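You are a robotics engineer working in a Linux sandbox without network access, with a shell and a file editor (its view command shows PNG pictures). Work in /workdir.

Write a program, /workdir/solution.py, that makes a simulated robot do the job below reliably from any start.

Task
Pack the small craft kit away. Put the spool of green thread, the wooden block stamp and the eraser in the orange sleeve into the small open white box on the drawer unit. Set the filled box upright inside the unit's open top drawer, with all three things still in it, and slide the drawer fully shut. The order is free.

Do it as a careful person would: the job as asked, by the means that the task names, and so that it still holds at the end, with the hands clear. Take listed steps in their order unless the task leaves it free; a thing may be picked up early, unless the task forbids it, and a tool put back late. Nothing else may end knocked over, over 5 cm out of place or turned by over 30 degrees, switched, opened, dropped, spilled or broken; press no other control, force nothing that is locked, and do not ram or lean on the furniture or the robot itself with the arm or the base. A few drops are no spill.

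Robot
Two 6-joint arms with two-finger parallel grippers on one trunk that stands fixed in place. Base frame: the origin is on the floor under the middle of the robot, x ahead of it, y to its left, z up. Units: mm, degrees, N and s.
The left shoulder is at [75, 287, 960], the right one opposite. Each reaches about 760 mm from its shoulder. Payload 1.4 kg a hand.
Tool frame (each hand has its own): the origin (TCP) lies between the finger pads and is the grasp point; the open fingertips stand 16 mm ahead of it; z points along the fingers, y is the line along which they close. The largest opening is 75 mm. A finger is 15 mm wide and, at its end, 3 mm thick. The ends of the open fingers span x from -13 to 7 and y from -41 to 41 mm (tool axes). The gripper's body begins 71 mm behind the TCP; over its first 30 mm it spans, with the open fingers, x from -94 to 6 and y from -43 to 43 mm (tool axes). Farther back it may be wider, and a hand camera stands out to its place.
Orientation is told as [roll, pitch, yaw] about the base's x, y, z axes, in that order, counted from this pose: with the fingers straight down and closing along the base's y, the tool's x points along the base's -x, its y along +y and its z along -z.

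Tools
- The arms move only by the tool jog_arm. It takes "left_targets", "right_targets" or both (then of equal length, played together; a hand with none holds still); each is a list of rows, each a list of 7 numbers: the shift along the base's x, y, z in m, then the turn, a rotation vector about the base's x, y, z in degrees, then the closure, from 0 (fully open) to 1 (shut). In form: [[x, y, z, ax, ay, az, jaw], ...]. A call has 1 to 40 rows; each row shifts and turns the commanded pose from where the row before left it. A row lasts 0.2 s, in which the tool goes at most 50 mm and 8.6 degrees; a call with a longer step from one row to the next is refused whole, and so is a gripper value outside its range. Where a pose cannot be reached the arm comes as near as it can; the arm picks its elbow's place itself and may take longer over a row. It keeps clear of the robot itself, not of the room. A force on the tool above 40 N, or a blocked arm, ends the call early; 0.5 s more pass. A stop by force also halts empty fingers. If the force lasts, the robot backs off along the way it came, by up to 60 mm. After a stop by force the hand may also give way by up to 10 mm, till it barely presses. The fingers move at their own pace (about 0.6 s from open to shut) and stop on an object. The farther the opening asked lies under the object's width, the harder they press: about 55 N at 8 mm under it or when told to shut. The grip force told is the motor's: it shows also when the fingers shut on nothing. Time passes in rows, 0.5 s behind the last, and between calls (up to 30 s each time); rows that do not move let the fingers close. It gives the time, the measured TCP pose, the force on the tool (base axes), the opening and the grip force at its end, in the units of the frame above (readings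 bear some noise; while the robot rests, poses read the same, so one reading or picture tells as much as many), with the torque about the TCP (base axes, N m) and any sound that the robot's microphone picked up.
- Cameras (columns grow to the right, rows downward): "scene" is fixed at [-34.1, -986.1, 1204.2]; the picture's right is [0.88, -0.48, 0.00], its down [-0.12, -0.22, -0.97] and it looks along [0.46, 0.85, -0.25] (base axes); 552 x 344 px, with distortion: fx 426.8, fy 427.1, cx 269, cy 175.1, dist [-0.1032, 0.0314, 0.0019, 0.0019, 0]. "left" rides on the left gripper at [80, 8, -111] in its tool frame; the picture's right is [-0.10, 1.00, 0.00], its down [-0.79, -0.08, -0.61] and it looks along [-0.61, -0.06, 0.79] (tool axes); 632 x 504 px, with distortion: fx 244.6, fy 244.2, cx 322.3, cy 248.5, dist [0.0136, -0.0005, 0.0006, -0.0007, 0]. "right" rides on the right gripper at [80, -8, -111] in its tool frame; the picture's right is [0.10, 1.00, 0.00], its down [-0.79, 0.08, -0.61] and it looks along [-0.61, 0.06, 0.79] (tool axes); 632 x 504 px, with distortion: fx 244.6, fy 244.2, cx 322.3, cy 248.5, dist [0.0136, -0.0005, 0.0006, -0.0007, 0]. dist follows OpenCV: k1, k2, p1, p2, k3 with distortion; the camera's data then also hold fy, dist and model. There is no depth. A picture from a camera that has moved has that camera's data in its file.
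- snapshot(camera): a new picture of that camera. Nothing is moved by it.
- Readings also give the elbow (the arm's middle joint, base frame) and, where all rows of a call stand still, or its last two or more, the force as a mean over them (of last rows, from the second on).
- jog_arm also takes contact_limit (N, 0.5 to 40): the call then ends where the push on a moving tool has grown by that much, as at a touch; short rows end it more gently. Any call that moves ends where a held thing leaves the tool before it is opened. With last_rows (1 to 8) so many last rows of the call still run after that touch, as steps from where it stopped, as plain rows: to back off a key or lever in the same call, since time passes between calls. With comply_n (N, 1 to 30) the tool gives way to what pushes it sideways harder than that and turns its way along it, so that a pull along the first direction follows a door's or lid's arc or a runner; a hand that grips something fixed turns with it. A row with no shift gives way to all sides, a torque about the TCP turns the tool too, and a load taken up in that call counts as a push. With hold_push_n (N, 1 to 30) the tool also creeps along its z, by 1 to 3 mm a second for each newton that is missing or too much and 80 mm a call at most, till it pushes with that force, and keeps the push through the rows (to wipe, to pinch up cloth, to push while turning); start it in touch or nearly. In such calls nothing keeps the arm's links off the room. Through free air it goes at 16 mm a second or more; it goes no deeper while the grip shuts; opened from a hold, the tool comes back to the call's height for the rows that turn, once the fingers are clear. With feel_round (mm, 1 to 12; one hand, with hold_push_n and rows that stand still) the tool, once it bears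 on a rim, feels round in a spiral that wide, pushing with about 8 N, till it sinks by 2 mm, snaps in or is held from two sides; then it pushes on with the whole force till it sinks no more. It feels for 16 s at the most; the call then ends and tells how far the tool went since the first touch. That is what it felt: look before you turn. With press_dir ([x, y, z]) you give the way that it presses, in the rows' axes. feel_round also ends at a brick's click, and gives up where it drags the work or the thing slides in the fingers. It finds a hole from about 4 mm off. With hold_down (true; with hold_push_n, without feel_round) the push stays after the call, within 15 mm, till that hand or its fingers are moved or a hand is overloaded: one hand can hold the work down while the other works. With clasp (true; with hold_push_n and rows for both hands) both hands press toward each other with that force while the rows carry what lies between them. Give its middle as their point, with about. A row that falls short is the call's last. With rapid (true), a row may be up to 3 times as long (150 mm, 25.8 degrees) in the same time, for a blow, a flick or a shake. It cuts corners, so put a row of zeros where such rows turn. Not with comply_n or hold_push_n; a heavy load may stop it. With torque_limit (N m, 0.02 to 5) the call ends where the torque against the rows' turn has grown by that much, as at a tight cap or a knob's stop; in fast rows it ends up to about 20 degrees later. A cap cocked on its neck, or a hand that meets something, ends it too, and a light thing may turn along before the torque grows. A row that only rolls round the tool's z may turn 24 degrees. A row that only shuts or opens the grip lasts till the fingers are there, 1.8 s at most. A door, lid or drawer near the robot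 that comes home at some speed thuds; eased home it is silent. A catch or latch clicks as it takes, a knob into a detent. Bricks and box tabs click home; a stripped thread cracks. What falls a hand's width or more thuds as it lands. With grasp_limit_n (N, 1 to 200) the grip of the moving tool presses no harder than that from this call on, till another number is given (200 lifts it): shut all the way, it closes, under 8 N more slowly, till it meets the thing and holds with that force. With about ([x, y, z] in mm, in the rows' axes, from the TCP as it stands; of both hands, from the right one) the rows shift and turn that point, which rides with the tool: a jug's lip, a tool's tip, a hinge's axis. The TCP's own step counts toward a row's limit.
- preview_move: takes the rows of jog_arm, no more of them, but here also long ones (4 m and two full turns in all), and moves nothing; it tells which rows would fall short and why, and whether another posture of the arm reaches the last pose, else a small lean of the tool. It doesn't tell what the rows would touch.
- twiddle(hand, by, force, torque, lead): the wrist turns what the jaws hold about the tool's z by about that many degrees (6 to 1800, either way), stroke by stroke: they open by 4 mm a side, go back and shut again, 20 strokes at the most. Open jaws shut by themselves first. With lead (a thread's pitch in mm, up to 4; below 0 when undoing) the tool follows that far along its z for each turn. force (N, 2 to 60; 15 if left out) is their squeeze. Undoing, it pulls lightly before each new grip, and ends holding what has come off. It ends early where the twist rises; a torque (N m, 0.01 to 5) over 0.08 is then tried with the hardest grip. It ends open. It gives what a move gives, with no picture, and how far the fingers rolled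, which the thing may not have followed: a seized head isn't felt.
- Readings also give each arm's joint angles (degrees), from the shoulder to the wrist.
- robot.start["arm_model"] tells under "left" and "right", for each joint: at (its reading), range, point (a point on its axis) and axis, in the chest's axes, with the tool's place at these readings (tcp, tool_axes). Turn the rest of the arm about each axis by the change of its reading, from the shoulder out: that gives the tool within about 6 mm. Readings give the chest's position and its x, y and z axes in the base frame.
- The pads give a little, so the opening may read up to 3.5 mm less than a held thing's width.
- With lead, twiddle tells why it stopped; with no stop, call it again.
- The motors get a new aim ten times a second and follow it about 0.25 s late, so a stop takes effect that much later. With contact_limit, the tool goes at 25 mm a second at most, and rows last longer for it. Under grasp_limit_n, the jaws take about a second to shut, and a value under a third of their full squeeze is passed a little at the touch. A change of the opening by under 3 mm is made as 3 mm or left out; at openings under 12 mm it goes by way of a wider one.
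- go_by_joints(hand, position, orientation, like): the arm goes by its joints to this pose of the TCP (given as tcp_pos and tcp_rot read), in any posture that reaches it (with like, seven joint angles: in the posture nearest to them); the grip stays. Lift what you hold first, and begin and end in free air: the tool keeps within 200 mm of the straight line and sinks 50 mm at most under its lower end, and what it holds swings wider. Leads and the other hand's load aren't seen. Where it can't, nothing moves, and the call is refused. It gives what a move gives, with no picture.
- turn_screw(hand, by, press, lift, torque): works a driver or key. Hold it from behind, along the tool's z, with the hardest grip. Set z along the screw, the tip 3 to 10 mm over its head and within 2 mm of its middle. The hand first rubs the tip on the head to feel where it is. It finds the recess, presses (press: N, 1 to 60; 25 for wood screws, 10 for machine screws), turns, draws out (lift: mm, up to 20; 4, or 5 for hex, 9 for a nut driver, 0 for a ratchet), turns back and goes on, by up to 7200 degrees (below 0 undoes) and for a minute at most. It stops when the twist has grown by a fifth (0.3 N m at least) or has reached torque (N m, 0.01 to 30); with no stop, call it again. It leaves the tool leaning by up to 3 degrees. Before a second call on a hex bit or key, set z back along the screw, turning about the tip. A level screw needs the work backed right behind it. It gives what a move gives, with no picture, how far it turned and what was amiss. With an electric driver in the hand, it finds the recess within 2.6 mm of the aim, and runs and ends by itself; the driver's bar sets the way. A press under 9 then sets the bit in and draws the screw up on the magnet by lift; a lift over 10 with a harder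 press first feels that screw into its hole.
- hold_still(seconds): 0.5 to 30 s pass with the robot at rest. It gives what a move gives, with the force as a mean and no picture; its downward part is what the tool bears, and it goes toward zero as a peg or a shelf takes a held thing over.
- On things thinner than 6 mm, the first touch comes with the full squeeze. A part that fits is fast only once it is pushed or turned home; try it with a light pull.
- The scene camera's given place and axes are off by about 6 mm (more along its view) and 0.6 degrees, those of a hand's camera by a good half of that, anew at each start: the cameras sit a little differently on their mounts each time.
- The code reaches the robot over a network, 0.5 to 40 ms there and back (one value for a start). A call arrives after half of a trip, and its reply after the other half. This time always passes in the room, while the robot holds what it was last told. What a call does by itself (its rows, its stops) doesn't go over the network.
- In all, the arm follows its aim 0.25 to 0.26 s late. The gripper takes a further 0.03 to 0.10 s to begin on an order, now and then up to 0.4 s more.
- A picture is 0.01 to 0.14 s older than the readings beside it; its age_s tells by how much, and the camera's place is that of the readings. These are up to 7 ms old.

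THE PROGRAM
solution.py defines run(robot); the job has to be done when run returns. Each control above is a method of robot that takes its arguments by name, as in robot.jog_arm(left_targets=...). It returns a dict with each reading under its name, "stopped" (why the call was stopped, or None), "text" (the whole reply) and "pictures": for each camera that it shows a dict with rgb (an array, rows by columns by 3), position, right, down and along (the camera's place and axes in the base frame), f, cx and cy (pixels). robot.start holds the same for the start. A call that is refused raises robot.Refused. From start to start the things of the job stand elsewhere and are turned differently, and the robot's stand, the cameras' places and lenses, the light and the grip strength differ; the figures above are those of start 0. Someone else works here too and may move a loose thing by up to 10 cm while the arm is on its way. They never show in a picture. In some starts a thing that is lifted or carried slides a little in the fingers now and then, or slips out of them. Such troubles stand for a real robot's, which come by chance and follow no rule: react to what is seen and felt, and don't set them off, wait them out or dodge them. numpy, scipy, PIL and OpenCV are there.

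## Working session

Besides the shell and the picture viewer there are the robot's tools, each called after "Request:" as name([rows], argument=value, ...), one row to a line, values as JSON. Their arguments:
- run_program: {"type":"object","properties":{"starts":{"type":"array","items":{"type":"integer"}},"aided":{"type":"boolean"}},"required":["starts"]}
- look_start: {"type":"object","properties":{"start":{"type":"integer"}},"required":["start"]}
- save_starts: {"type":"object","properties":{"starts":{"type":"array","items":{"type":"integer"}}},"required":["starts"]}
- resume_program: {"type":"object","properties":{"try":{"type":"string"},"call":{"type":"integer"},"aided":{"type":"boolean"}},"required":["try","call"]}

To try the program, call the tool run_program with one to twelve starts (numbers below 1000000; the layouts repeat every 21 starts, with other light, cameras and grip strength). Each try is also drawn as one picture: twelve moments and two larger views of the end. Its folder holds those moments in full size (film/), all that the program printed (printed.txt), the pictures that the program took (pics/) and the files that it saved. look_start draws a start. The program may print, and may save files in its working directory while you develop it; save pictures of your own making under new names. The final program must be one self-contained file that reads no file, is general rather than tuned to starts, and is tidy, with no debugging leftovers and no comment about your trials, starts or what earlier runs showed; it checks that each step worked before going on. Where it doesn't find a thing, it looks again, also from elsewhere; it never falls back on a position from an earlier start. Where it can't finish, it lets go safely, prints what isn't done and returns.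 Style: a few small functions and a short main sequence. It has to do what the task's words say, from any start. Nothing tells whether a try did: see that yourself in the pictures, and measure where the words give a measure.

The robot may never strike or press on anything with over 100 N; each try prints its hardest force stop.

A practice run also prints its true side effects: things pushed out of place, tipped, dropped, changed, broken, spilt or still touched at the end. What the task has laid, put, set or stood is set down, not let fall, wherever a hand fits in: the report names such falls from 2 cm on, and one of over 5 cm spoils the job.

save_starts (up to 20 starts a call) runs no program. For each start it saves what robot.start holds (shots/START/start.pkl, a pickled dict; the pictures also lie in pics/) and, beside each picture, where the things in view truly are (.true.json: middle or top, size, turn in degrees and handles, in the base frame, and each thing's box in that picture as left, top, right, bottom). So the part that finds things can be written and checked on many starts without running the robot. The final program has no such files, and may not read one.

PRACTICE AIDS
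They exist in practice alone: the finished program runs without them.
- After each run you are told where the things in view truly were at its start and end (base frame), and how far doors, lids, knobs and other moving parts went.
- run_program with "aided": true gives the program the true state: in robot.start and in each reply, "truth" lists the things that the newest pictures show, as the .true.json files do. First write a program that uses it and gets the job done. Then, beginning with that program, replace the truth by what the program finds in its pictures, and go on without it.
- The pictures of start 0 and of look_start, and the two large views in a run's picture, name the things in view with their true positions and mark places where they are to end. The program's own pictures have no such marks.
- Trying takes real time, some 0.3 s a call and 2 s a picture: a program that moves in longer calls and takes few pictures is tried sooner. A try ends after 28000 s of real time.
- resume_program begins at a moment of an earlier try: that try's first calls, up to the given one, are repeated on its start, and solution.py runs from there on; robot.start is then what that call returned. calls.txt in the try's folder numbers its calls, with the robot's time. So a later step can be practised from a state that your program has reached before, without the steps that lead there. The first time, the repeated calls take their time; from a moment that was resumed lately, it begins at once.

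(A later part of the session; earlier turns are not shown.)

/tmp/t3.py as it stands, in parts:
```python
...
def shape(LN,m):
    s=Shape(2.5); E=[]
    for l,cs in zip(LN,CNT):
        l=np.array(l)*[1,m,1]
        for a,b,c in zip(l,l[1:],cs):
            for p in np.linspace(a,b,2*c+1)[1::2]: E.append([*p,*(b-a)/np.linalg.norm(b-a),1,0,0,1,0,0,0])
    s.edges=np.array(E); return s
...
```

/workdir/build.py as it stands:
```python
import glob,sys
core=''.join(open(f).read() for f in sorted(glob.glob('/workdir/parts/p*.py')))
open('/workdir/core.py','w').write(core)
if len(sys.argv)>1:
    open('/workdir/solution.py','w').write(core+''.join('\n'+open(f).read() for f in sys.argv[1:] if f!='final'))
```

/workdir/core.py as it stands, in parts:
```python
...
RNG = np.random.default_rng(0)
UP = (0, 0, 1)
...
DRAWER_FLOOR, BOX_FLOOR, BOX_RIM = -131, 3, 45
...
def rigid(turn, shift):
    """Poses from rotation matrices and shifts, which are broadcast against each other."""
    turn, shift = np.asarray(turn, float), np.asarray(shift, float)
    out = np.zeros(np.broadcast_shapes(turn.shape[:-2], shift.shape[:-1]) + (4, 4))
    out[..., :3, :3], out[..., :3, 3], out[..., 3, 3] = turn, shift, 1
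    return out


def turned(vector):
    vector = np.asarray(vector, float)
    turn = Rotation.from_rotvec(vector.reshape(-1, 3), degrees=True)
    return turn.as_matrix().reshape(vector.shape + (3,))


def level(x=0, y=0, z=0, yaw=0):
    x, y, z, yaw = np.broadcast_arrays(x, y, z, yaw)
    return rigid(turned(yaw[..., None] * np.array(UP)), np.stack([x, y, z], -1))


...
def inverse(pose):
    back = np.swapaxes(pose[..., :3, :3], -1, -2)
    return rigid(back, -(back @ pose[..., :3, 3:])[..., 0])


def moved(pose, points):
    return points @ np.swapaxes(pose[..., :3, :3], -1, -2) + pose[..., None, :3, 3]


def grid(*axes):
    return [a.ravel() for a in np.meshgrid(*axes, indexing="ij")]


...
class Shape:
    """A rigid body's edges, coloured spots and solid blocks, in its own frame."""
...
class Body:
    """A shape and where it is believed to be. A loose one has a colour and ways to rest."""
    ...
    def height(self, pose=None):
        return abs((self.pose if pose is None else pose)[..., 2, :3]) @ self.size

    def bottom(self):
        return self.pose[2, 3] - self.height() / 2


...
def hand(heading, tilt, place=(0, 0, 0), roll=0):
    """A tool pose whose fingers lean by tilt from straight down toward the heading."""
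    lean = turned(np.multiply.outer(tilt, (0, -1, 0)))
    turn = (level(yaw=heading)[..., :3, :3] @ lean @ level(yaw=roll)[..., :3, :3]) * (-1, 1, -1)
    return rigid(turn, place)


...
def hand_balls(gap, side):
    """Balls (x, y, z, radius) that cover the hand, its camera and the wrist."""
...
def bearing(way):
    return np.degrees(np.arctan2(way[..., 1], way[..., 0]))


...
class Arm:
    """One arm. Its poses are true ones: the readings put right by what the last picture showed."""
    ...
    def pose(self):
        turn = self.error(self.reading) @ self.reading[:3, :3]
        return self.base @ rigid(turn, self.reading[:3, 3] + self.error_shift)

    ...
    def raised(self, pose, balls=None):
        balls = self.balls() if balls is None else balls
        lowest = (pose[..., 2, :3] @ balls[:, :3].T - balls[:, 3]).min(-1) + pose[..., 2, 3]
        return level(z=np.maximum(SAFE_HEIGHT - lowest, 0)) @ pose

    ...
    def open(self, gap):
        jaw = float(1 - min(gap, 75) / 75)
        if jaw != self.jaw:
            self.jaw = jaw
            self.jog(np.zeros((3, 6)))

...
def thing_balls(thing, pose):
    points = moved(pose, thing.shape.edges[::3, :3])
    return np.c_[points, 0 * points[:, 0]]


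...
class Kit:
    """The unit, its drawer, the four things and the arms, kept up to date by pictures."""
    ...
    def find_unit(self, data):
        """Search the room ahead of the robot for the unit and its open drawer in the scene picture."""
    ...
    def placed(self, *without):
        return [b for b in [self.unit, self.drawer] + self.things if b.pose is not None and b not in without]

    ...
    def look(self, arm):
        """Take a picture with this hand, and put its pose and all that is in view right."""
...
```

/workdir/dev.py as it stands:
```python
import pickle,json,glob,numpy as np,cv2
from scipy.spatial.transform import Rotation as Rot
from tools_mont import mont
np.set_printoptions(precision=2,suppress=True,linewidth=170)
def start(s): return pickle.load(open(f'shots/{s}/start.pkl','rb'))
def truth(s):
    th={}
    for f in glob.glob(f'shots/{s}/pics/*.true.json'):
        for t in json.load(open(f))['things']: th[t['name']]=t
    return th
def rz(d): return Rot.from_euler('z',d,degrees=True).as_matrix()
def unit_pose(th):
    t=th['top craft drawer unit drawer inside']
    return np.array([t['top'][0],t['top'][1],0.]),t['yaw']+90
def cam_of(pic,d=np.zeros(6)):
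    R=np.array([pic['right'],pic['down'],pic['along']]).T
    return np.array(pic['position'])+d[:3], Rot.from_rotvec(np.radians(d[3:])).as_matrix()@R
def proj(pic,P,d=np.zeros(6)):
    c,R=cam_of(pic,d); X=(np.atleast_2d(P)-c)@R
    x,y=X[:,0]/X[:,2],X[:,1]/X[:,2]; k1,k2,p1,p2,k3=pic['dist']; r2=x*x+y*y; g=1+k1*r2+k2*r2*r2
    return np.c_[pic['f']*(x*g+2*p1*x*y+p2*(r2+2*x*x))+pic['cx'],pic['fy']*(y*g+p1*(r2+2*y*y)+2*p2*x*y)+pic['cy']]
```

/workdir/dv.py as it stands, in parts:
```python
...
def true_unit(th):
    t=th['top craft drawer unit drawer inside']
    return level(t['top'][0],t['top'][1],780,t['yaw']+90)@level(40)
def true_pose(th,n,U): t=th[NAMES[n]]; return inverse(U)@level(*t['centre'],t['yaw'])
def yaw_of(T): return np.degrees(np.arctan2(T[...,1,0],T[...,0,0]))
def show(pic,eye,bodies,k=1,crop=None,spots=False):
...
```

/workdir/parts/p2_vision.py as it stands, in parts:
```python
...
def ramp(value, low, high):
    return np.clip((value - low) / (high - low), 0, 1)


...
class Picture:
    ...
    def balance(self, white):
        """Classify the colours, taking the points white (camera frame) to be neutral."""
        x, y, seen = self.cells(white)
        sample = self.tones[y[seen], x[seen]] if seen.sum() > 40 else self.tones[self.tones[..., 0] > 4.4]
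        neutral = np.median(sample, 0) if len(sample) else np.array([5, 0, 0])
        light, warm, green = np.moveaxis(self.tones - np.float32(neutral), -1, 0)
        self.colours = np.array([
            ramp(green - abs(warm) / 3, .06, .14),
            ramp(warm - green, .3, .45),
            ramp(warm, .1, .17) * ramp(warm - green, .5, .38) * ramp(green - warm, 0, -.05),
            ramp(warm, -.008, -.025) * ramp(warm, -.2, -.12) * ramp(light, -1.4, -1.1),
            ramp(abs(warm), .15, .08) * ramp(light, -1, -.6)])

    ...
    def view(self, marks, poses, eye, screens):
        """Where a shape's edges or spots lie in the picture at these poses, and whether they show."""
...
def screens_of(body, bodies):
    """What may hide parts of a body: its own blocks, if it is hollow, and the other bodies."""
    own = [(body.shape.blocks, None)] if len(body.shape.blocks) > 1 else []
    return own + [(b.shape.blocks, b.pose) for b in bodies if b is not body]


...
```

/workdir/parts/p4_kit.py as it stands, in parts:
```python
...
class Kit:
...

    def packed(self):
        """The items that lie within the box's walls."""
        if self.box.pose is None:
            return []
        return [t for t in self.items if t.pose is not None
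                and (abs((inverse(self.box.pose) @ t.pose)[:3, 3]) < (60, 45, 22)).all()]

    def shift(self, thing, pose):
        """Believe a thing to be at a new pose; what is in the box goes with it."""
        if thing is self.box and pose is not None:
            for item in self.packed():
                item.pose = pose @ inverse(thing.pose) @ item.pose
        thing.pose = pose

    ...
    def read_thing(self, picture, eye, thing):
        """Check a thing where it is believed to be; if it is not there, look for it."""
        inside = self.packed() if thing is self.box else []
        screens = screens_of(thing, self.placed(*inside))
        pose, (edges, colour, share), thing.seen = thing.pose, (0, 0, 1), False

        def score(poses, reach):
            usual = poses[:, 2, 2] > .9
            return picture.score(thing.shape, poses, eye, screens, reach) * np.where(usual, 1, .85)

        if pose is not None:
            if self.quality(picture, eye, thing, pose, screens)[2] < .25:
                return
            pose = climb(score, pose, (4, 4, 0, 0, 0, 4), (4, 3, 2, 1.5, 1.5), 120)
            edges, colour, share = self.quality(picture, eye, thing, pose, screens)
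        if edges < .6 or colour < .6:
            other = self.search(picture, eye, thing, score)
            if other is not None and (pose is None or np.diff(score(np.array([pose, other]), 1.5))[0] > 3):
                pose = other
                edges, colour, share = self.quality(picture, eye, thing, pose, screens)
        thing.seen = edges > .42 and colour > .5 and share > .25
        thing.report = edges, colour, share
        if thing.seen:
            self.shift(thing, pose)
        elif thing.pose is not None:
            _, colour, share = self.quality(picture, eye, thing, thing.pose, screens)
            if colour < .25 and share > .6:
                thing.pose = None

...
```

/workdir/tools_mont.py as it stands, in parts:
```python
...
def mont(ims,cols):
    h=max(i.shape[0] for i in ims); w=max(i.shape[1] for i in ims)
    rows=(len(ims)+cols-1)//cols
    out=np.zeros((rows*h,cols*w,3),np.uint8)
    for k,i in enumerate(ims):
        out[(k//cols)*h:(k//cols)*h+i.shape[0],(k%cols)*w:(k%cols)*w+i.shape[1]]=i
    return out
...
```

```bash
cd /workdir; cat > /tmp/t5.py <<'E'
from dv import *
import sys
class R:
    def snapshot(s,camera): return s.start
ims=[];ST={}
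def stats(tag,pic,eye,k):
    for b in k.things:
        if b.pose is None: continue
        _,x,y,seen,_=pic.view(b.shape.spots,b.pose[None],eye,screens_of(b,k.placed()))
        for c in set(b.shape.spots[:,6]):
            m=seen[0]&(b.shape.spots[:,6]==c)
            if m.sum()>4: ST.setdefault((tag,b.name,int(c)),[]).append(np.median(pic.tones[y[0,m],x[0,m]]-pic.neutral,0))
for s in [int(a) for a in sys.argv[1:]] or list(range(23))+[42]:
    r=R(); r.start=start(s); th=truth(s); U=true_unit(th); t=time.time()
    k=Kit(r); k.find_unit(r.start['pictures']['scene'])
    for arm in k.arms:
        if abs(arm.pose[1,3])>230 and arm.name=='right': continue
        t=time.time(); pic=k.look(arm)
        print(s,arm.name,arm.error_shift.round(),Rotation.from_matrix(arm.error_turn).as_rotvec(degrees=True).round(1),'open',round(k.drawer.pose[0,3]),'t',round(time.time()-t,1),end=' | ')
        for b in k.things:
            T=true_pose(th,b.name,U)
            if b.seen or b.pose is None: print(b.name[:3],None if b.pose is None else (np.round(b.pose[:3,3]-T[:3,3]).astype(int).tolist(),int((yaw_of(b.pose)-yaw_of(T)+90)%180-90)*(b.name!='spool')),np.round(b.report,1).tolist(),end=' ')
        print()
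        ims.append(show(pic,arm.pose@arm.mount,k.placed(),1,(80,0,560,400)))
        for b in k.things: b.keep=b.pose; b.pose=true_pose(th,b.name,U)
        stats('hand',pic,arm.pose@arm.mount,k)
        for b in k.things: b.pose=b.keep
cv2.imwrite('viz/a.png',mont(ims[:12],4))
for k,v in sorted(ST.items()): print(k,len(v),*np.percentile(v,[5,50,95],axis=0).T)
E
sed -i 's/        neutral = np.median(sample, 0) if/        neutral = self.neutral = np.median(sample, 0) if/' parts/p2_vision.py; time python /tmp/t5.py
```

```text
0 left [11.  4.  2.] [0.  3.1 0.9] open -241 t 1.4 | era ([-13, 16, 0], 1) [0.6, 0.7, 0.9] 
0 right [ 5. -5.  3.] [ 0.5  1.1 -0.2] open -241 t 1.9 | sta ([0, 1, 0], 0) [0.8, 0.7, 1.0] spo ([0, 0, 0], 0) [0.8, 0.6, 0.8] 
1 left [11. 12.  6.] [0.2 3.3 2.4] open -240 t 1.5 | era ([5, 1, 0], 3) [0.6, 0.7, 0.8] 
2 left [-9. -9. -1.] [-1.  -1.1  2.8] open -239 t 1.4 | sta ([0, 2, 0], 0) [0.7, 0.6, 1.0] era ([1, 2, 0], 1) [0.7, 0.7, 1.0] spo None [0, 0, 1] 
3 left [ 1. -9.  4.] [ 2.6 -0.   1.9] open -240 t 1.3 | box ([4, 1, 0], 0) [0.8, 1.0, 0.5] era ([1, 0, 0], -3) [0.7, 0.6, 1.0] 
4 left [-2. 13.  3.] [-1.2  3.8 -0.9] open -240 t 1.6 | box ([4, 16, 0], -62) [0.5, 0.9, 0.4] era None [0, 0, 1] 
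4 right [-6. -1.  4.] [0.3 2.7 0. ] open -240 t 2.0 | box ([-9, -8, 0], -88) [0.7, 0.9, 0.3] sta ([1, -1, 0], -1) [0.7, 0.8, 1.0] era None [0, 0, 1] spo ([1, 0, 0], 0) [0.8, 0.6, 0.6] 
5 left [-3. -2. -2.] [-0.1 -1.7 -2.8] open -239 t 2.1 | sta ([2, 1, 0], 1) [0.7, 0.6, 1.0] era ([2, 0, 0], -2) [0.8, 0.7, 0.6] 
6 left [ 7.  3. -1.] [-1.1 -0.4  4.8] open -239 t 1.4 | sta ([0, 2, 0], 1) [0.6, 0.6, 1.0] era ([2, 0, 0], -1) [0.8, 0.8, 0.9] spo None [0, 0, 1] 
7 left [-8.  0.  3.] [-0.4 -1.1 -1.4] open -240 t 1.7 | box ([-41, -3, 1], -3) [0.5, 0.9, 0.4] 
7 right [-5.  5.  2.] [ 2.4 -2.9  2.6] open -240 t 1.9 | box ([-37, 10, 0], 8) [0.6, 0.9, 0.5] sta ([2, 5, 0], 4) [0.6, 0.7, 0.6] 
8 left [13. -5.  2.] [ 2.4 -1.1  2.3] open -240 t 2.2 | box ([-2, -2, 0], -81) [0.6, 0.8, 0.4] era ([1, 0, 0], 2) [0.7, 0.5, 1.0] 
8 right [8. 4. 2.] [-1.  -1.5  1. ] open -240 t 2.3 | box ([3, 4, 0], -2) [0.6, 1.0, 0.6] sta ([1, 1, 0], 0) [0.6, 0.8, 0.7] 
9 left [4. 0. 6.] [-1.   2.9 -2.4] open -240 t 1.4 | 
9 right [-0. -4.  5.] [ 1.6 -0.1 -2.9] open -240 t 1.5 | sta ([1, 0, 0], 1) [0.8, 0.7, 1.0] 
10 left [ 7. -4.  2.] [-0.3 -2.8 -0.7] open -240 t 1.5 | box ([3, 3, 0], 0) [0.8, 0.9, 0.5] sta ([1, 1, 0], 0) [0.7, 0.6, 1.0] era ([3, 2, 0], 1) [0.7, 0.7, 0.8] 
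11 left [0. 3. 2.] [0.5 1.4 1.6] open -240 t 1.5 | era None [0.8, 0.4, 0.9] 
11 right [ 1. -3. -0.] [-0.9  1.1  2.8] open -240 t 2.4 | box ([4, 4, 0], 0) [0.9, 1.0, 0.6] sta ([3, 11, 0], 0) [0.7, 0.7, 1.0] era None [0, 0, 1] spo ([9, 3, 0], 0) [0.8, 0.8, 0.4] 
12 left [2. 4. 5.] [-0.1  1.6 -1.1] open -240 t 1.5 | era ([3, 1, 0], 3) [0.8, 0.7, 1.0] 
12 right [  5. -12.   3.] [-3.   4.4 -1.4] open -240 t 1.5 | sta ([2, 1, 0], 1) [0.7, 0.7, 1.0] 
13 left [6. 6. 6.] [ 0.9  3.3 -5.1] open -241 t 1.6 | era ([4, -1, 0], -5) [0.6, 0.5, 0.8] 
13 right [ 2. -1.  3.] [ 0.6  1.4 -3.2] open -240 t 1.5 | box ([4, 2, 0], 0) [0.9, 1.0, 0.5] sta ([2, -4, 1], -4) [0.7, 0.8, 1.0] 
14 left [-4. -1.  3.] [-0.7  0.2  2.8] open -241 t 1.5 | box ([1, -7, 0], -1) [0.7, 1.0, 0.9] era None [0, 0, 1] 
15 left [-10.  16.   5.] [-0.5 -5.3  1.4] open -242 t 1.7 | box ([4, 1, 0], 0) [0.7, 0.9, 0.7] era ([1, 3, 0], 2) [0.7, 0.6, 1.0] 
16 left [11.  0.  3.] [-1.4 -0.1  0.1] open -240 t 1.5 | box ([-1, 4, 0], -2) [0.7, 0.7, 0.6] 
16 right [10.  1.  0.] [ 0.5 -1.   1.9] open -240 t 2.2 | box ([0, 2, 0], -1) [0.7, 0.9, 0.3] sta ([0, -1, 0], -2) [0.7, 0.7, 1.0] spo ([2, 1, 0], 0) [0.7, 0.6, 0.7] 
17 left [11. -2.  2.] [-0.8  2.   0.3] open -240 t 1.5 | box ([5, 0, 0], 0) [0.8, 0.8, 0.9] era None [0, 0, 1] 
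17 right [ 7. -8.  0.] [-3.2  2.5  1.1] open -240 t 1.9 | box ([4, 3, 0], -1) [0.8, 0.8, 0.3] sta ([0, -1, 0], 0) [0.7, 0.7, 1.0] era None [0, 0, 1] 
18 left [ -8. -11.   2.] [ 2.4 -2.2 -3.7] open -240 t 1.8 | box ([4, 1, 0], 0) [0.8, 0.8, 0.9] era ([2, 1, 0], 0) [0.8, 0.8, 1.0] 
18 right [-8. -4.  4.] [ 0.   0.7 -1.5] open -241 t 2.2 | box ([4, 3, 0], 0) [0.8, 0.9, 0.3] sta ([1, 0, 0], -4) [0.7, 0.6, 1.0] 
19 left [-11. -11.   2.] [0.2 3.2 0.3] open -240 t 2.7 | sta ([1, 1, 0], 0) [0.7, 0.7, 1.0] 
20 left [-2.  1.  2.] [ 1.2 -0.7  1.4] open -240 t 1.9 | box ([2, 1, 0], 4) [0.7, 0.9, 0.3] era ([2, 0, 0], 0) [0.7, 0.7, 1.0] 
20 right [-4.  7.  1.] [ 0.5 -2.1 -1.2] open -240 t 2.4 | box ([1, 8, 0], 6) [0.6, 0.9, 0.3] sta ([0, 0, 0], 1) [0.7, 0.6, 1.0] 
21 left [ 0. 16.  4.] [-0.   3.5  2.3] open -240 t 1.9 | era ([5, 0, 0], 0) [0.7, 0.7, 1.0] 
21 right [-2.  8.  2.] [0.5 0.8 1. ] open -240 t 2.6 | sta ([0, 0, 1], 1) [0.7, 0.7, 1.0] spo ([1, 0, 0], 0) [0.8, 0.5, 1.0] 
22 left [-2. 11.  6.] [0.3 3.8 3.8] open -240 t 1.7 | era ([5, 1, 0], 1) [0.6, 0.6, 0.8] 
42 left [ 2. -3.  2.] [-0.5  3.2  1.7] open -241 t 1.6 | era ([3, 1, 0], -1) [0.8, 0.7, 0.8] spo None [0, 0, 1] 
('hand', 'box', 3) 32 [-0.51 -0.16  0.09] [-0.04 -0.03 -0.01] [0. 0. 0.]
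('hand', 'eraser', 1) 23 [-0.77 -0.61 -0.29] [0.16 0.44 0.56] [-0.02 -0.01  0.  ]
('hand', 'eraser', 4) 22 [-0.32 -0.14  0.07] [-0.01  0.01  0.03] [-0.  0.  0.]
('hand', 'spool', 0) 18 [-0.89 -0.73 -0.48] [0.02 0.05 0.1 ] [0.02 0.08 0.13]
('hand', 'spool', 2) 5 [-0.35 -0.24 -0.19] [0.22 0.24 0.25] [0.02 0.02 0.03]
('hand', 'stamp', 2) 20 [-0.58 -0.24 -0.13] [0.09 0.15 0.17] [0.01 0.02 0.03]
real	2m13.789s
user	2m34.449s
sys	0m2.182s
```

```bash
cd /workdir; python - <<'E'
p='/workdir/parts/p2_vision.py'; s=open(p).read()
a=s.index('            ramp(green - abs(warm) / 3'); b=s.index('            ramp(abs(warm), .15')
s=s[:a]+'''            ramp(green - warm / 4, .025, .055) * ramp(warm, -.12, -.06),
            ramp(warm - 2 * green, .2, .3),
            ramp(warm - 2 * green, .03, .07) * ramp(warm - 2 * green, .33, .25),
            ramp(warm, -.006, -.02) * ramp(warm, -.2, -.12) * ramp(light, -1.5, -1.2),
'''+s[b:]
open(p,'w').write(s)
p='/workdir/parts/p4_kit.py'; s=open(p).read()
s=s.replace("        if edges < .6 or colour < .6:\n","        if colour < .5 or (edges < .6 and share > .55):\n")
open(p,'w').write(s)
E
cat > parts/p5_plan.py <<'E'

# ---------------------------------------------------------------- planning

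PINCH = np.array([-2, 0, 6])         # the middle of the pads, in the tool's frame
TIPS = np.array([(5, 0, 16), (-5, 0, 16), (7, 0, 13)])
ROOMY = 9                            # more clearance than this gains nothing


def clearance(poses, balls, bodies, floor=-np.inf):
    """How far balls carried at these poses stay from the bodies. The floor itself may be touched."""
    out = np.full(len(poses), 50.)
    for body in bodies:
        local = np.float32(inverse(body.pose) @ poses)
        points = local[:, :3, :3] @ np.float32(balls[:, :3].T) + local[:, :3, 3:]
        for low, high in body.shape.blocks:
            if body.pose[2, 2] > .99 and abs(body.pose[2, 3] + high[2] - floor) < 2:
                low, high = low - (0, 0, ROOMY), high - (0, 0, ROOMY)
            away = abs(points - np.float32((low + high) / 2)[:, None]) - np.float32((high - low) / 2)[:, None]
            out = np.minimum(out, (away.max(1) - balls[:, 3]).min(1))
    return out


def hand_clearance(kit, arm, poses, gap, thing, floor):
    balls = hand_balls(gap, arm.side)
    balls[:, 3] += ROOMY * (balls[:, 3] > 0) * .8
    others = kit.placed() if thing is None else kit.placed(thing, *kit.packed() if thing is kit.box else ())
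    return clearance(poses, balls, others + kit.room, floor)


def reach_value(arm, poses):
    """Minus infinity where the arm cannot go to a pose and above it; else more for an easier pose."""
    slack = arm.slack(poses)
    slack = np.minimum(slack, arm.slack(arm.raised(poses, hand_balls(30, arm.side)[::3])) + 14)
    return np.where(slack > 0, .15 * np.minimum(slack, 20), -np.inf)


def holds(kit, thing):
    """Ways to pinch a thing: the middle of its upper edge, the closing direction, width and length."""
    top = thing.pose[:3, 3] + (0, 0, thing.height() / 2)
    axes = [k for k in range(3) if abs(thing.pose[2, k]) < .6]
    if thing is kit.spool and 2 not in axes:
        return [(top, angle, 28, 0) for angle in range(0, 180, 12)]
    ways = [(thing.pose[:3, k], thing.size[k], thing.size[other]) for k, other in zip(axes, axes[::-1])]
    if thing is kit.box:
        return [(top + s * way * (width / 2 - 1.5), bearing(way), 3, length) for way, width, length in ways for s in (1, -1)]
    return [(top, bearing(way), width, length) for way, width, length in ways if width < 56]


def grasps(kit, arm, thing):
    """A varied choice of good grasps, as (value, tool pose, width of the thing, opening)."""
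    found, floor = {}, thing.bottom()
    for top, closing, width, length in holds(kit, thing):
        span = max(length / 2 - 17, 0)
        heading, tilt, offset, depth = grid(closing + np.array([90, -90]), np.arange(-20, 66, 5),
                                            np.linspace(-span, span, 2 * int(span / 10 + .5) + 1), (15, 10))
        poses = hand(heading, tilt)
        poses[:, :3, 3] = top + level(yaw=heading)[:, :3, 0] * offset[:, None] - poses[:, :3, :3] @ PINCH
        poses[:, 2, 3] -= depth
        poses[:, 2, 3] += np.maximum(floor + .5 - moved(poses, TIPS)[..., 2].min(1), 0)
        value = reach_value(arm, poses) - .08 * abs(offset) - .03 * abs(tilt - 25) + .3 * depth - 3 * (width > 45)
        keep = np.flatnonzero(np.isfinite(value))
        for play in (28, 16):
            gap = min(width + play, 75)
            clear = hand_clearance(kit, arm, poses[keep], gap, thing, floor)
            if thing is kit.box:
                clear = np.minimum(clear, clearance(poses[keep], hand_balls(gap, arm.side), [thing] + kit.packed()))
            for k, room in zip(keep, clear):
                key = (round(heading[k] % 360 / 24), tilt[k] // 10, np.sign(offset[k]), *np.round(top))
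                worth = value[k] + min(room, ROOMY) + .06 * play
                if room > 3 and worth > found.get(key, (-np.inf,))[0]:
                    found[key] = (worth, poses[k], width, gap)
    return sorted(found.values(), key=lambda grasp: -grasp[0])[:30]


def resting(thing):
    """The thing's present way of resting, as a pose over the origin."""
    up = np.argmax(abs(thing.pose[2, :3]))
    axis = thing.pose[:3, up] * np.sign(thing.pose[2, up])
    return rigid(turned(np.degrees(np.cross(axis, UP))) @ thing.pose[:3, :3], (0, 0, thing.size[up] / 2))


def spots(kit, thing, frame, xs, ys, z, turns, margin):
    """Poses of a thing on a grid at height z of a frame that keep a margin from all else."""
    x, y, yaw = grid(xs, ys, turns)
    rest = resting(thing)
    long_way = max(rest[:3, :3].T * thing.size[:, None], key=lambda way: np.hypot(*way[:2]))
    poses = frame @ level(x, y, z, yaw - bearing(long_way)) @ rest
    others = kit.placed(thing, *kit.packed() if thing is kit.box else ())
    clear = clearance(poses, thing_balls(thing, np.eye(4)), others, frame[2, 3] + z)
    return poses[clear > margin], clear[clear > margin] - margin


def in_box(kit, thing):
    """Places in the box: on its floor toward an end, or else squarely on top of a flat item."""
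    frame = kit.box.pose @ level(z=-22.5)
    poses, clear = spots(kit, thing, frame, np.arange(-42, 43, 6), np.arange(-24, 25, 6), BOX_FLOOR, np.arange(0, 360, 15), 4)
    aside = (inverse(frame) @ poses)[:, 0, 3] * -np.sign((inverse(frame) @ np.r_[kit.near_arm().foot, 1])[0])
    options = [(poses, np.minimum(clear, 5) + .07 * abs(aside) + .02 * aside)]
    for below in kit.packed():
        top = below.bottom() + below.height()
        if below is not kit.spool and below is not thing and top + thing.height() < frame[2, 3] + BOX_RIM + 1:
            on = level(*below.pose[:2, 3], top, bearing(below.pose[:3, 0]))
            poses, clear = spots(kit, thing, on, (-4, 0, 4), (0,), 0, np.add.outer((0, 180), range(-60, 61, 10)).ravel(), 4)
            options.append((poses, np.minimum(clear, 5) - 1 - 3 * abs((inverse(on) @ poses)[:, 1, 0])))
    return [np.concatenate(part) for part in zip(*options)]


def in_drawer(kit, thing):
    xs, ys = np.arange(80, -kit.drawer.pose[0, 3] - 50, 12), np.arange(-90, 91, 15)
    poses, clear = spots(kit, thing, kit.drawer.pose, xs, ys, DRAWER_FLOOR, np.arange(0, 360, 15), 12)
    return poses, .4 * np.minimum(clear, 20)


def nearer(kit, thing):
    """Free places on the top that the arms reach more easily than where the thing is."""
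    edge = thing.size.max() / 2 + 8
    poses, clear = spots(kit, thing, np.eye(4), np.arange(edge, 200, 16), np.arange(edge - 190, 190 - edge, 16), 0, np.arange(0, 360, 30), 14)
    return poses, .2 * np.minimum(clear, 25) - .12 * kit.remoteness(poses)


def best_place(kit, arm, thing, grip, width, places, stay=False):
    """The best (value, tool pose, thing's pose) to set down a thing that is held by grip."""
    poses, merit = places
    tools = poses @ inverse(grip)
    merit = merit + reach_value(arm, tools)
    if stay:
        merit = merit - .05 * np.linalg.norm((tools - arm.pose)[:, :2, 3], axis=1) \
            - 4 * np.linalg.norm((tools - arm.pose)[:, :3, 1], axis=1)
    keep = np.flatnonzero(np.isfinite(merit))
    if not stay and len(keep) > 250:
        keep = RNG.choice(keep, 250, replace=False)
    floors, best = np.round(poses[keep, 2, 3] - thing.height(poses[keep]) / 2), (-np.inf, None, None)
    for floor in np.unique(floors):
        part = keep[floors == floor]
        for drop in (0, 8) if thing is not kit.box and floor == BOX_FLOOR else (0,):
            lifted = level(z=drop) @ tools[part]
            clear = hand_clearance(kit, arm, lifted, width + 6, thing, floor)
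            value = np.where(clear > 2, merit[part] + np.minimum(clear, ROOMY) - .5 * drop, -np.inf)
            if value.max() > best[0]:
                best = (value.max(), lifted[value.argmax()], poses[part[value.argmax()]])
    return best


def best_move(kit, thing, where):
    """The arm and grasp by which a thing is best taken to one of the places; None if there is none."""
    places, best, best_value = where(kit, thing), None, -np.inf
    for arm in kit.arms:
        for worth, tool, width, gap in grasps(kit, arm, thing) if len(places[0]) else ():
            if worth + places[1].max() + ROOMY + 3 > best_value:
                value = worth + best_place(kit, arm, thing, inverse(tool) @ thing.pose, width, places)[0]
                if value > best_value:
                    best, best_value = (arm, tool, width, gap), value
    return best


def view_of(kit, arm, point, distance, steep=20):
    """A tool pose from which the hand's camera sees a point well; None if the arm has none."""
    outward = bearing(point - arm.foot)
    turn, tilt, far = grid(np.arange(-45, 46, 15), np.arange(-5, 56, 5), distance * np.array([.85, 1, 1.15]))
    poses = hand(outward + turn, tilt)
    sights = (80, 0, -111) + far[:, None] * np.array([-.2, 0, .98])
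    poses[:, :3, 3] = point - (poses[:, :3, :3] @ sights[..., None])[..., 0]
    poses = arm.raised(poses)
    value = reach_value(arm, poses) - .15 * abs(tilt - steep) - .05 * abs(turn) - .02 * abs(far - distance)
    value[hand_clearance(kit, arm, poses, 75, None, -np.inf) < 10] = -np.inf
    return poses[value.argmax()] if np.isfinite(value.max()) else None


def best_push(kit):
    """An arm and a pose of its shut fingers against the drawer's front that can push it farthest in."""
    front, best, best_value = kit.drawer.pose[0, 3], None, -np.inf
    heading, tilt, y, z = grid(np.arange(-100, 101, 10), np.arange(-30, 66, 5), np.arange(-140, 141, 35), (-38, -50))
    poses = hand(heading, tilt)
    poses[:, :3, 3] = np.c_[0 * y + front, y, z] - poses[:, :3, :3] @ (0, 0, 16)
    poses[:, 0, 3] -= moved(poses, TIPS)[..., 0].max(1) - front + 2
    for arm in kit.arms:
        balls, start = hand_balls(0, arm.side), level(-14) @ poses
        value = reach_value(arm, start) - .01 * abs(y)
        keep = np.flatnonzero(np.isfinite(value))
        upper = balls[balls[:, 2] < 0]
        keep = keep[hand_clearance(kit, arm, start[keep], 0, None, -np.inf) > 8]
        keep = keep[clearance(poses[keep], upper, [kit.drawer]) > 2]
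        for way in np.linspace(0, -front, 13)[1:]:
            ends = level(way) @ poses[keep]
            clear = clearance(ends, upper, kit.placed(kit.drawer, *kit.packed(), kit.box) + kit.room)
            good = (clear > 4) & (arm.slack(level(15) @ ends) > 0)
            keep, clear = keep[good], clear[good]
            if len(keep):
                worth = way + 100 * (way == -front) + value[keep] + .5 * np.minimum(clear, 12) + 6 * poses[keep, 0, 2]
                if worth.max() > best_value:
                    best, best_value = (arm, poses[keep[worth.argmax()]], way), worth.max()
    return best

E
python - <<'E'
p='/workdir/parts/p4_kit.py'; s=open(p).read()
s=s.replace('''    def packed(self):''','''    def near_arm(self):
        return min(self.arms, key=lambda arm: np.hypot(*(arm.foot[:2] - (100, 0))))

    def remoteness(self, poses):
        """How far poses are from the farthest of the arms that reach the top."""
        feet = [arm.foot for arm in self.arms if arm is self.near_arm() or np.hypot(*arm.foot[:2]) < 740]
        return np.max([np.linalg.norm(poses[..., :2, 3] - foot[:2], axis=-1) for foot in feet], 0)

    def packed(self):''')
open(p,'w').write(s)
E
cat > /tmp/t6.py <<'E'
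from dv import *
import sys
class R: pass
def true_kit(s):
    r=R(); r.start=start(s); th=truth(s); U=true_unit(th); k=Kit(r); base=inverse(U)
    k.arms=[Arm(r,n,base) for n in('left','right')]
    k.room=[Body("robot", Shape(1, [(-200, -430, 0), (170, 430, 922)]), base),Body("desk and wall", Shape(1, [(-300, -900, -780), (600, -230, 25)],[(-300, -900, -780), (600, -300, 120)],[(-400, 400, -780), (600, 900, 900)]), np.eye(4))]
    k.drawer.pose=level(-240)
    for b in k.things:
        b.pose=true_pose(th,b.name,U); b.pose[2,3]=b.size[2]/2
    return k
def tl(T): return int(round(np.degrees(np.arccos(-T[2,2]))))
def do(k,b,where):
    t=time.time(); m=best_move(k,b,where)
    if m is None: return False
    arm,tool,w,gap=m; v,tp,pose=best_place(k,arm,b,inverse(tool)@b.pose,w,where(k,b))
    if tp is None: print('!!',end=''); return False
    fl=pose[2,3]-b.height(pose)/2; cl=hand_clearance(k,arm,tp[None],w+6,b,fl)[0]; drop=(tp@inverse(tool)@b.pose-pose)[2,3]
    loc=(inverse(k.box.pose)@pose)[:2,3] if where is in_box else pose[:2,3]
    print(f'{b.name[:3]}>{where.__name__}[{arm.name[0]} t{tl(tool)} w{w:.0f} c{cl:.0f} f{fl:.0f}+{drop:.0f} {loc.round().astype(int)} {time.time()-t:.0f}s]',end=' ')
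    k.shift(b,pose); return True
if __name__=='__main__':
  for s in [int(a) for a in sys.argv[1:]] or range(21):
    k=true_kit(s); print(s,round(k.remoteness(k.box.pose)),end=' ')
    for b in k.items:
        if do(k,b,in_box): continue
        if not any(grasps(k,a,b) for a in k.arms): print('NOGRASP',b.name,end=' '); continue
        if k.remoteness(k.box.pose)>k.remoteness(level(80))+40 and do(k,k.box,nearer) and do(k,b,in_box): continue
        if do(k,b,nearer) and do(k,b,in_box): continue
        print('FAIL',b.name,end=' ')
    if not(do(k,k.box,in_drawer) or (do(k,k.box,nearer) and do(k,k.box,in_drawer))): print('FAIL box',end=' ')
    for i in range(3):
        t=time.time(); p=best_push(k)
        if p is None: print('NOPUSH',end=''); break
        print(f'push[{p[0].name[0]} t{tl(p[1])} h{bearing(p[1][:3,2]-p[1][:3,0]):.0f} {p[1][1,3]:.0f} {p[2]:.0f} {time.time()-t:.0f}s]',end=' '); k.drawer.pose=level(p[2])@k.drawer.pose
        if k.drawer.pose[0,3]>-1: break
    print(flush=True)
E
cp /tmp/t6.py sim_plan.py; time python sim_plan.py
```

```text
0 737 FAIL stamp FAIL eraser FAIL spool FAIL box push[r t30 h70 -8 220 1s] push[l t65 h0 0 20 1s] 
1 720 FAIL stamp FAIL eraser FAIL spool FAIL box push[l t45 h-60 10 220 1s] push[l t65 h0 0 20 1s] 
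2 508 sta>in_box[l t25 w32 c10 f3+8 [24 -6] 1s] era>in_box[l t25 w22 c9 f30+-0 [20 -5] 0s] FAIL spool FAIL box push[l t60 h0 -140 240 1s] 
3 625 NOGRASP stamp FAIL eraser NOGRASP spool FAIL box push[l t30 h-70 8 220 1s] push[l t65 h0 0 20 1s] 
4 695 FAIL stamp FAIL eraser FAIL spool FAIL box push[l t45 h-60 10 220 1s] push[l t65 h0 0 20 1s] 
5 604 sta>in_box[l t30 w32 c10 f3+8 [24  0] 0s] era>in_box[l t30 w22 c10 f30+-0 [20  0] 0s] FAIL spool FAIL box push[l t60 h0 -140 240 1s] 
6 483 sta>in_box[l t30 w54 c9 f3+8 [12  6] 0s] NOGRASP eraser FAIL spool FAIL box push[l t60 h0 -140 240 1s] 
7 735 NOGRASP stamp FAIL eraser FAIL spool FAIL box push[r t40 h0 0 220 1s] push[l t65 h0 0 20 0s] 
8 663 sta>in_box[r t40 w32 c9 f3+8 [18  0] 1s] era>in_box[r t50 w22 c10 f30+0 [22  0] 0s] FAIL spool FAIL box NOPUSH
9 740 FAIL stamp FAIL eraser FAIL spool FAIL box push[l t30 h-70 8 220 1s] push[l t65 h0 0 20 1s] 
10 411 sta>in_box[l t30 w32 c10 f3+8 [-24   0] 0s] era>in_box[l t25 w22 c9 f30+0 [-20   0] 0s] FAIL spool FAIL box push[l t60 h0 -140 240 1s] 
11 663 sta>in_box[r t35 w32 c8 f3+0 [18  0] 0s] era>in_box[l t50 w22 c9 f30+0 [18  0] 0s] NOGRASP spool FAIL box push[l t30 h-70 8 220 1s] push[l t65 h0 0 20 1s] 
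12 806 FAIL stamp FAIL eraser NOGRASP spool FAIL box push[l t45 h-60 10 220 1s] push[l t65 h0 0 20 1s] 
13 745 sta>in_box[r t50 w32 c4 f3+-0 [-18 -12] 0s] NOGRASP eraser FAIL spool FAIL box push[l t30 h-70 8 220 1s] push[l t65 h0 0 20 1s] 
14 775 sta>in_box[l t30 w32 c8 f3+0 [24  0] 1s] era>in_box[l t25 w22 c9 f30+-0 [25  4] 0s] FAIL spool FAIL box push[r t65 h30 -77 240 1s] 
15 370 sta>in_box[l t30 w32 c10 f3+8 [-18  -6] 1s] era>in_box[l t25 w22 c9 f30+0 [-15  -3] 0s] FAIL spool FAIL box push[l t35 h10 -142 220 0s] push[l t65 h0 -35 20 1s] 
16 631 sta>in_box[r t50 w54 c10 f3+8 [ 0 12] 1s] NOGRASP eraser NOGRASP spool FAIL box push[l t30 h-70 8 220 1s] push[l t65 h0 0 20 1s] 
17 602 sta>in_box[r t40 w54 c10 f3+8 [ -6 -12] 0s] NOGRASP eraser FAIL spool FAIL box NOPUSH
18 657 sta>in_box[l t50 w32 c7 f3+-0 [  6 -12] 0s] era>in_box[l t50 w22 c10 f30+-0 [  2 -11] 0s] FAIL spool FAIL box NOPUSH
19 589 sta>in_box[l t40 w32 c9 f3+8 [24 12] 1s] era>in_box[l t40 w22 c10 f30+0 [23  8] 0s] FAIL spool FAIL box push[l t60 h0 -140 240 1s] 
20 708 FAIL stamp FAIL eraser FAIL spool FAIL box NOPUSH
real	0m46.196s
user	0m42.675s
sys	0m1.156s
```

```bash
cd /workdir; python - <<'E'
p='/workdir/parts/p5_plan.py'; s=open(p).read()
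s=s.replace('''def clearance(poses, balls, bodies, floor=-np.inf):
    """How far balls carried at these poses stay from the bodies. The floor itself may be touched."""''','''def clearance(poses, balls, bodies, floor=-np.inf, sunk=ROOMY):
    """How far balls carried at these poses stay from the bodies. The floor counts as sunk."""''')
s=s.replace('''abs(body.pose[2, 3] + high[2] - floor) < 2:
                low, high = low - (0, 0, ROOMY), high - (0, 0, ROOMY)''','''body.pose[2, 3] + high[2] < floor + 2:
                low, high = low - (0, 0, sunk), high - (0, 0, sunk)''')
s=s.replace("others, frame[2, 3] + z)","others, frame[2, 3] + z, 100)")
s=s.replace("kit.near_arm().foot","kit.near_arm(kit.box).foot")
a=s.index("    heading, tilt, y, z = grid(np.arange(-100"); b=s.index("    poses[:, :3, 3] = np.c_[0 * y + front")
s=s[:a]+'''    heading, tilt, roll, y, z = RNG.uniform((-100, -20, -100, -140, -50), (100, 65, 100, 140, -36), (9000, 5)).T
    poses = hand(heading, tilt, roll=roll)
'''+s[b:]
s=s.replace("level(-14) @ poses","level(-10) @ poses").replace("value = reach_value(arm, start) - .01 * abs(y)","value = reach_value(arm, start) - .01 * abs(y) - .01 * np.hypot(*arm.foot[:2]) - .02 * abs(roll)")
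s=s.replace("keep = keep[hand_clearance(kit, arm, start[keep], 0, None, -np.inf) > 8]","keep = keep[clearance(start[keep], balls, kit.placed() + kit.room) > 8]")
open(p,'w').write(s)
p='/workdir/parts/p4_kit.py'; s=open(p).read()
a=s.index("    def near_arm(self):"); b=s.index("    def packed(self):")
s=s[:a]+'''    def near_arm(self, body):
        place = np.zeros(2) if body.pose is None else body.pose[:2, 3]
        return min(self.arms, key=lambda arm: np.hypot(*(arm.foot[:2] - place)))

    def remoteness(self, poses):
        """How far poses are from the farther of the arms that are still needed."""
        feet = [self.near_arm(t).foot for t in self.things if t not in self.packed()]
        return np.max([np.linalg.norm(poses[..., :2, 3] - foot[:2], axis=-1) for foot in feet], 0)

'''+s[b:]
s=s.replace("(170, 430, 922)","(164, 430, 922)")
open(p,'w').write(s)
E
sed -i 's/(170, 430, 922)/(164, 430, 922)/' sim_plan.py; time python sim_plan.py
```

```text
0 737 sta>nearer[r t30 w32 c10 f0+0 [35 37] 0s] FAIL stamp box>nearer[r t60 w3 c11 f0+-0 [ 73 -37] 0s] era>in_box[l t55 w22 c4 f3+8 [-18   6] 0s] spo>in_box[r t50 w28 c7 f3+-0 [18 12] 0s] box>in_drawer[l t45 w3 c15 f-131+0 [-112  -30] 0s] push[r t27 h70 12 220 1s] push[r t63 h-7 3 20 1s] 
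1 720 sta>nearer[r t30 w32 c10 f0+0 [  35 -107] 0s] FAIL stamp era>in_box[l t55 w22 c3 f3+8 [-24   6] 0s] spo>nearer[r t45 w28 c11 f0+0 [ 30 -16] 0s] spo>in_box[l t60 w28 c3 f3+8 [-24 -24] 1s] box>in_drawer[l t55 w3 c13 f-131+0 [-124  -45] 0s] push[l t22 h-72 46 240 1s] 
2 508 sta>in_box[l t25 w32 c9 f3+0 [18 -6] 0s] era>in_box[l t25 w22 c9 f30+-0 [17 -2] 0s] spo>in_box[l t55 w28 c7 f3+8 [-24   0] 0s] box>in_drawer[l t40 w3 c11 f-131+0 [-112  -60] 0s] push[l t64 h-13 -115 240 1s] 
3 625 NOGRASP stamp era>in_box[l t45 w22 c7 f3+0 [-12   6] 0s] NOGRASP spool box>in_drawer[r t45 w3 c16 f-131+0 [-112   45] 0s] push[l t28 h-68 10 220 1s] push[l t64 h6 -40 20 1s] 
4 695 sta>nearer[r t60 w54 c10 f0+0 [ 35 117] 0s] FAIL stamp era>nearer[l t50 w22 c10 f-0+-0 [ 39 -87] 0s] era>in_box[r t50 w22 c10 f3+8 [-18  18] 0s] spo>in_box[r t45 w28 c5 f3+-0 [ 30 -12] 1s] box>in_drawer[r t55 w3 c13 f-131+0 [-124   45] 0s] push[l t45 h-76 20 240 1s] 
5 604 sta>in_box[l t35 w32 c8 f3+-0 [-18   0] 0s] era>in_box[l t40 w22 c10 f30+-0 [-22   0] 0s] spo>in_box[l t25 w28 c8 f3+0 [ 36 -12] 1s] box>in_drawer[l t40 w3 c14 f-131+0 [-100  -60] 0s] push[l t63 h-33 -70 240 1s] 
6 483 sta>in_box[l t25 w54 c9 f3+0 [6 0] 0s] NOGRASP eraser spo>in_box[l t55 w28 c3 f3+8 [-36 -24] 0s] box>in_drawer[l t25 w3 c17 f-131+0 [-136  -15] 0s] push[l t61 h-9 -127 240 1s] 
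7 735 NOGRASP stamp era>nearer[l t50 w22 c10 f0+0 [39 89] 0s] era>in_box[r t65 w22 c2 f3+0 [-24  -6] 0s] spo>in_box[r t60 w28 c5 f3+8 [30  0] 0s] box>in_drawer[r t55 w3 c16 f-131+-0 [-136   45] 0s] push[r t47 h67 70 240 1s] 
8 663 sta>in_box[r t40 w32 c6 f3+0 [18  0] 0s] era>in_box[r t50 w22 c10 f30+0 [22  0] 0s] spo>in_box[r t55 w28 c5 f3+0 [-36   0] 0s] box>in_drawer[r t40 w3 c13 f-131+-0 [-124   45] 0s] NOPUSH
9 740 box>nearer[r t60 w3 c33 f0+0 [73 43] 0s] sta>in_box[r t30 w32 c8 f3+0 [18  0] 0s] era>in_box[l t40 w22 c10 f30+0 [18  0] 0s] spo>in_box[r t40 w28 c7 f3+-0 [-36 -12] 0s] box>in_drawer[r t40 w3 c23 f-131+0 [-136   45] 0s] push[r t19 h73 48 220 1s] push[r t64 h-28 -28 20 1s] 
10 411 sta>in_box[l t25 w32 c9 f3+-0 [-18   0] 0s] era>in_box[l t25 w22 c9 f30+0 [-19  -4] 0s] spo>in_box[l t55 w28 c7 f3+8 [ 24 -12] 0s] box>in_drawer[l t35 w3 c13 f-131+0 [-112  -45] 0s] push[l t57 h-47 -109 240 1s] 
11 663 sta>in_box[r t35 w32 c11 f3+0 [18 -6] 0s] era>in_box[l t50 w22 c10 f30+0 [17 -2] 0s] NOGRASP spool box>in_drawer[r t40 w3 c11 f-131+0 [-112   45] 0s] push[r t40 h75 -3 220 1s] push[r t64 h-4 32 20 1s] 
12 806 sta>nearer[r t40 w32 c10 f0+-0 [ 35 -11] 0s] FAIL stamp era>nearer[r t50 w22 c10 f0+-0 [39 57] 0s] FAIL eraser NOGRASP spool FAIL box push[r t45 h76 -31 240 1s] 
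13 745 sta>in_box[r t40 w32 c6 f3+-0 [18  0] 0s] NOGRASP eraser spo>in_box[r t55 w28 c6 f3+0 [-36  -6] 0s] box>in_drawer[r t45 w3 c13 f-131+0 [-124   60] 0s] push[r t28 h73 -58 220 1s] push[r t64 h-5 -33 20 1s] 
14 461 sta>in_box[l t25 w32 c9 f3+0 [18  0] 1s] era>in_box[l t25 w22 c9 f30+0 [22  0] 0s] spo>in_box[l t35 w28 c7 f3+-0 [-30  -6] 1s] box>in_drawer[l t20 w3 c21 f-131+-0 [-136    0] 0s] push[l t36 h-70 -115 240 1s] 
15 370 sta>in_box[l t25 w32 c9 f3+-0 [-18   0] 1s] era>in_box[l t25 w22 c9 f30+0 [-17   4] 0s] spo>in_box[l t35 w28 c10 f3+-0 [ 30 -12] 0s] box>in_drawer[l t35 w3 c13 f-131+0 [-112  -45] 0s] push[l t56 h1 -128 240 1s] 
16 631 sta>in_box[r t50 w54 c10 f3+8 [ 0 12] 0s] NOGRASP eraser NOGRASP spool box>in_drawer[l t35 w3 c24 f-131+0 [-88 -45] 0s] push[r t25 h69 44 220 1s] push[l t65 h-2 19 20 1s] 
17 602 sta>in_box[r t40 w54 c10 f3+-0 [  0 -12] 0s] NOGRASP eraser spo>in_box[r t55 w28 c2 f3+8 [-42  18] 0s] box>in_drawer[l t40 w3 c11 f-131+0 [-112  -60] 0s] NOPUSH
18 657 sta>in_box[l t50 w32 c7 f3+-0 [  6 -12] 1s] era>in_box[l t50 w22 c10 f30+-0 [  2 -11] 0s] spo>in_box[r t60 w28 c4 f3+8 [36 18] 0s] box>in_drawer[l t45 w3 c13 f-131+0 [-124  -45] 0s] NOPUSH
19 589 sta>in_box[l t30 w32 c10 f3+-0 [12 -6] 1s] era>in_box[l t40 w22 c10 f30+-0 [12 -6] 0s] spo>in_box[l t35 w28 c4 f3+-0 [-30  24] 1s] box>in_drawer[l t40 w3 c11 f-131+0 [-112   45] 0s] push[l t63 h-41 -114 240 1s] 
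20 708 box>nearer[r t55 w3 c20 f0+0 [73 -5] 0s] sta>in_box[r t25 w32 c9 f3+0 [18  0] 0s] era>in_box[l t50 w22 c10 f30+0 [19  4] 0s] spo>in_box[r t55 w28 c2 f3+0 [-36  24] 0s] box>in_drawer[r t25 w3 c13 f-131+0 [-124   60] 0s] NOPUSH
real	1m1.405s
user	0m53.139s
sys	0m1.278s
```

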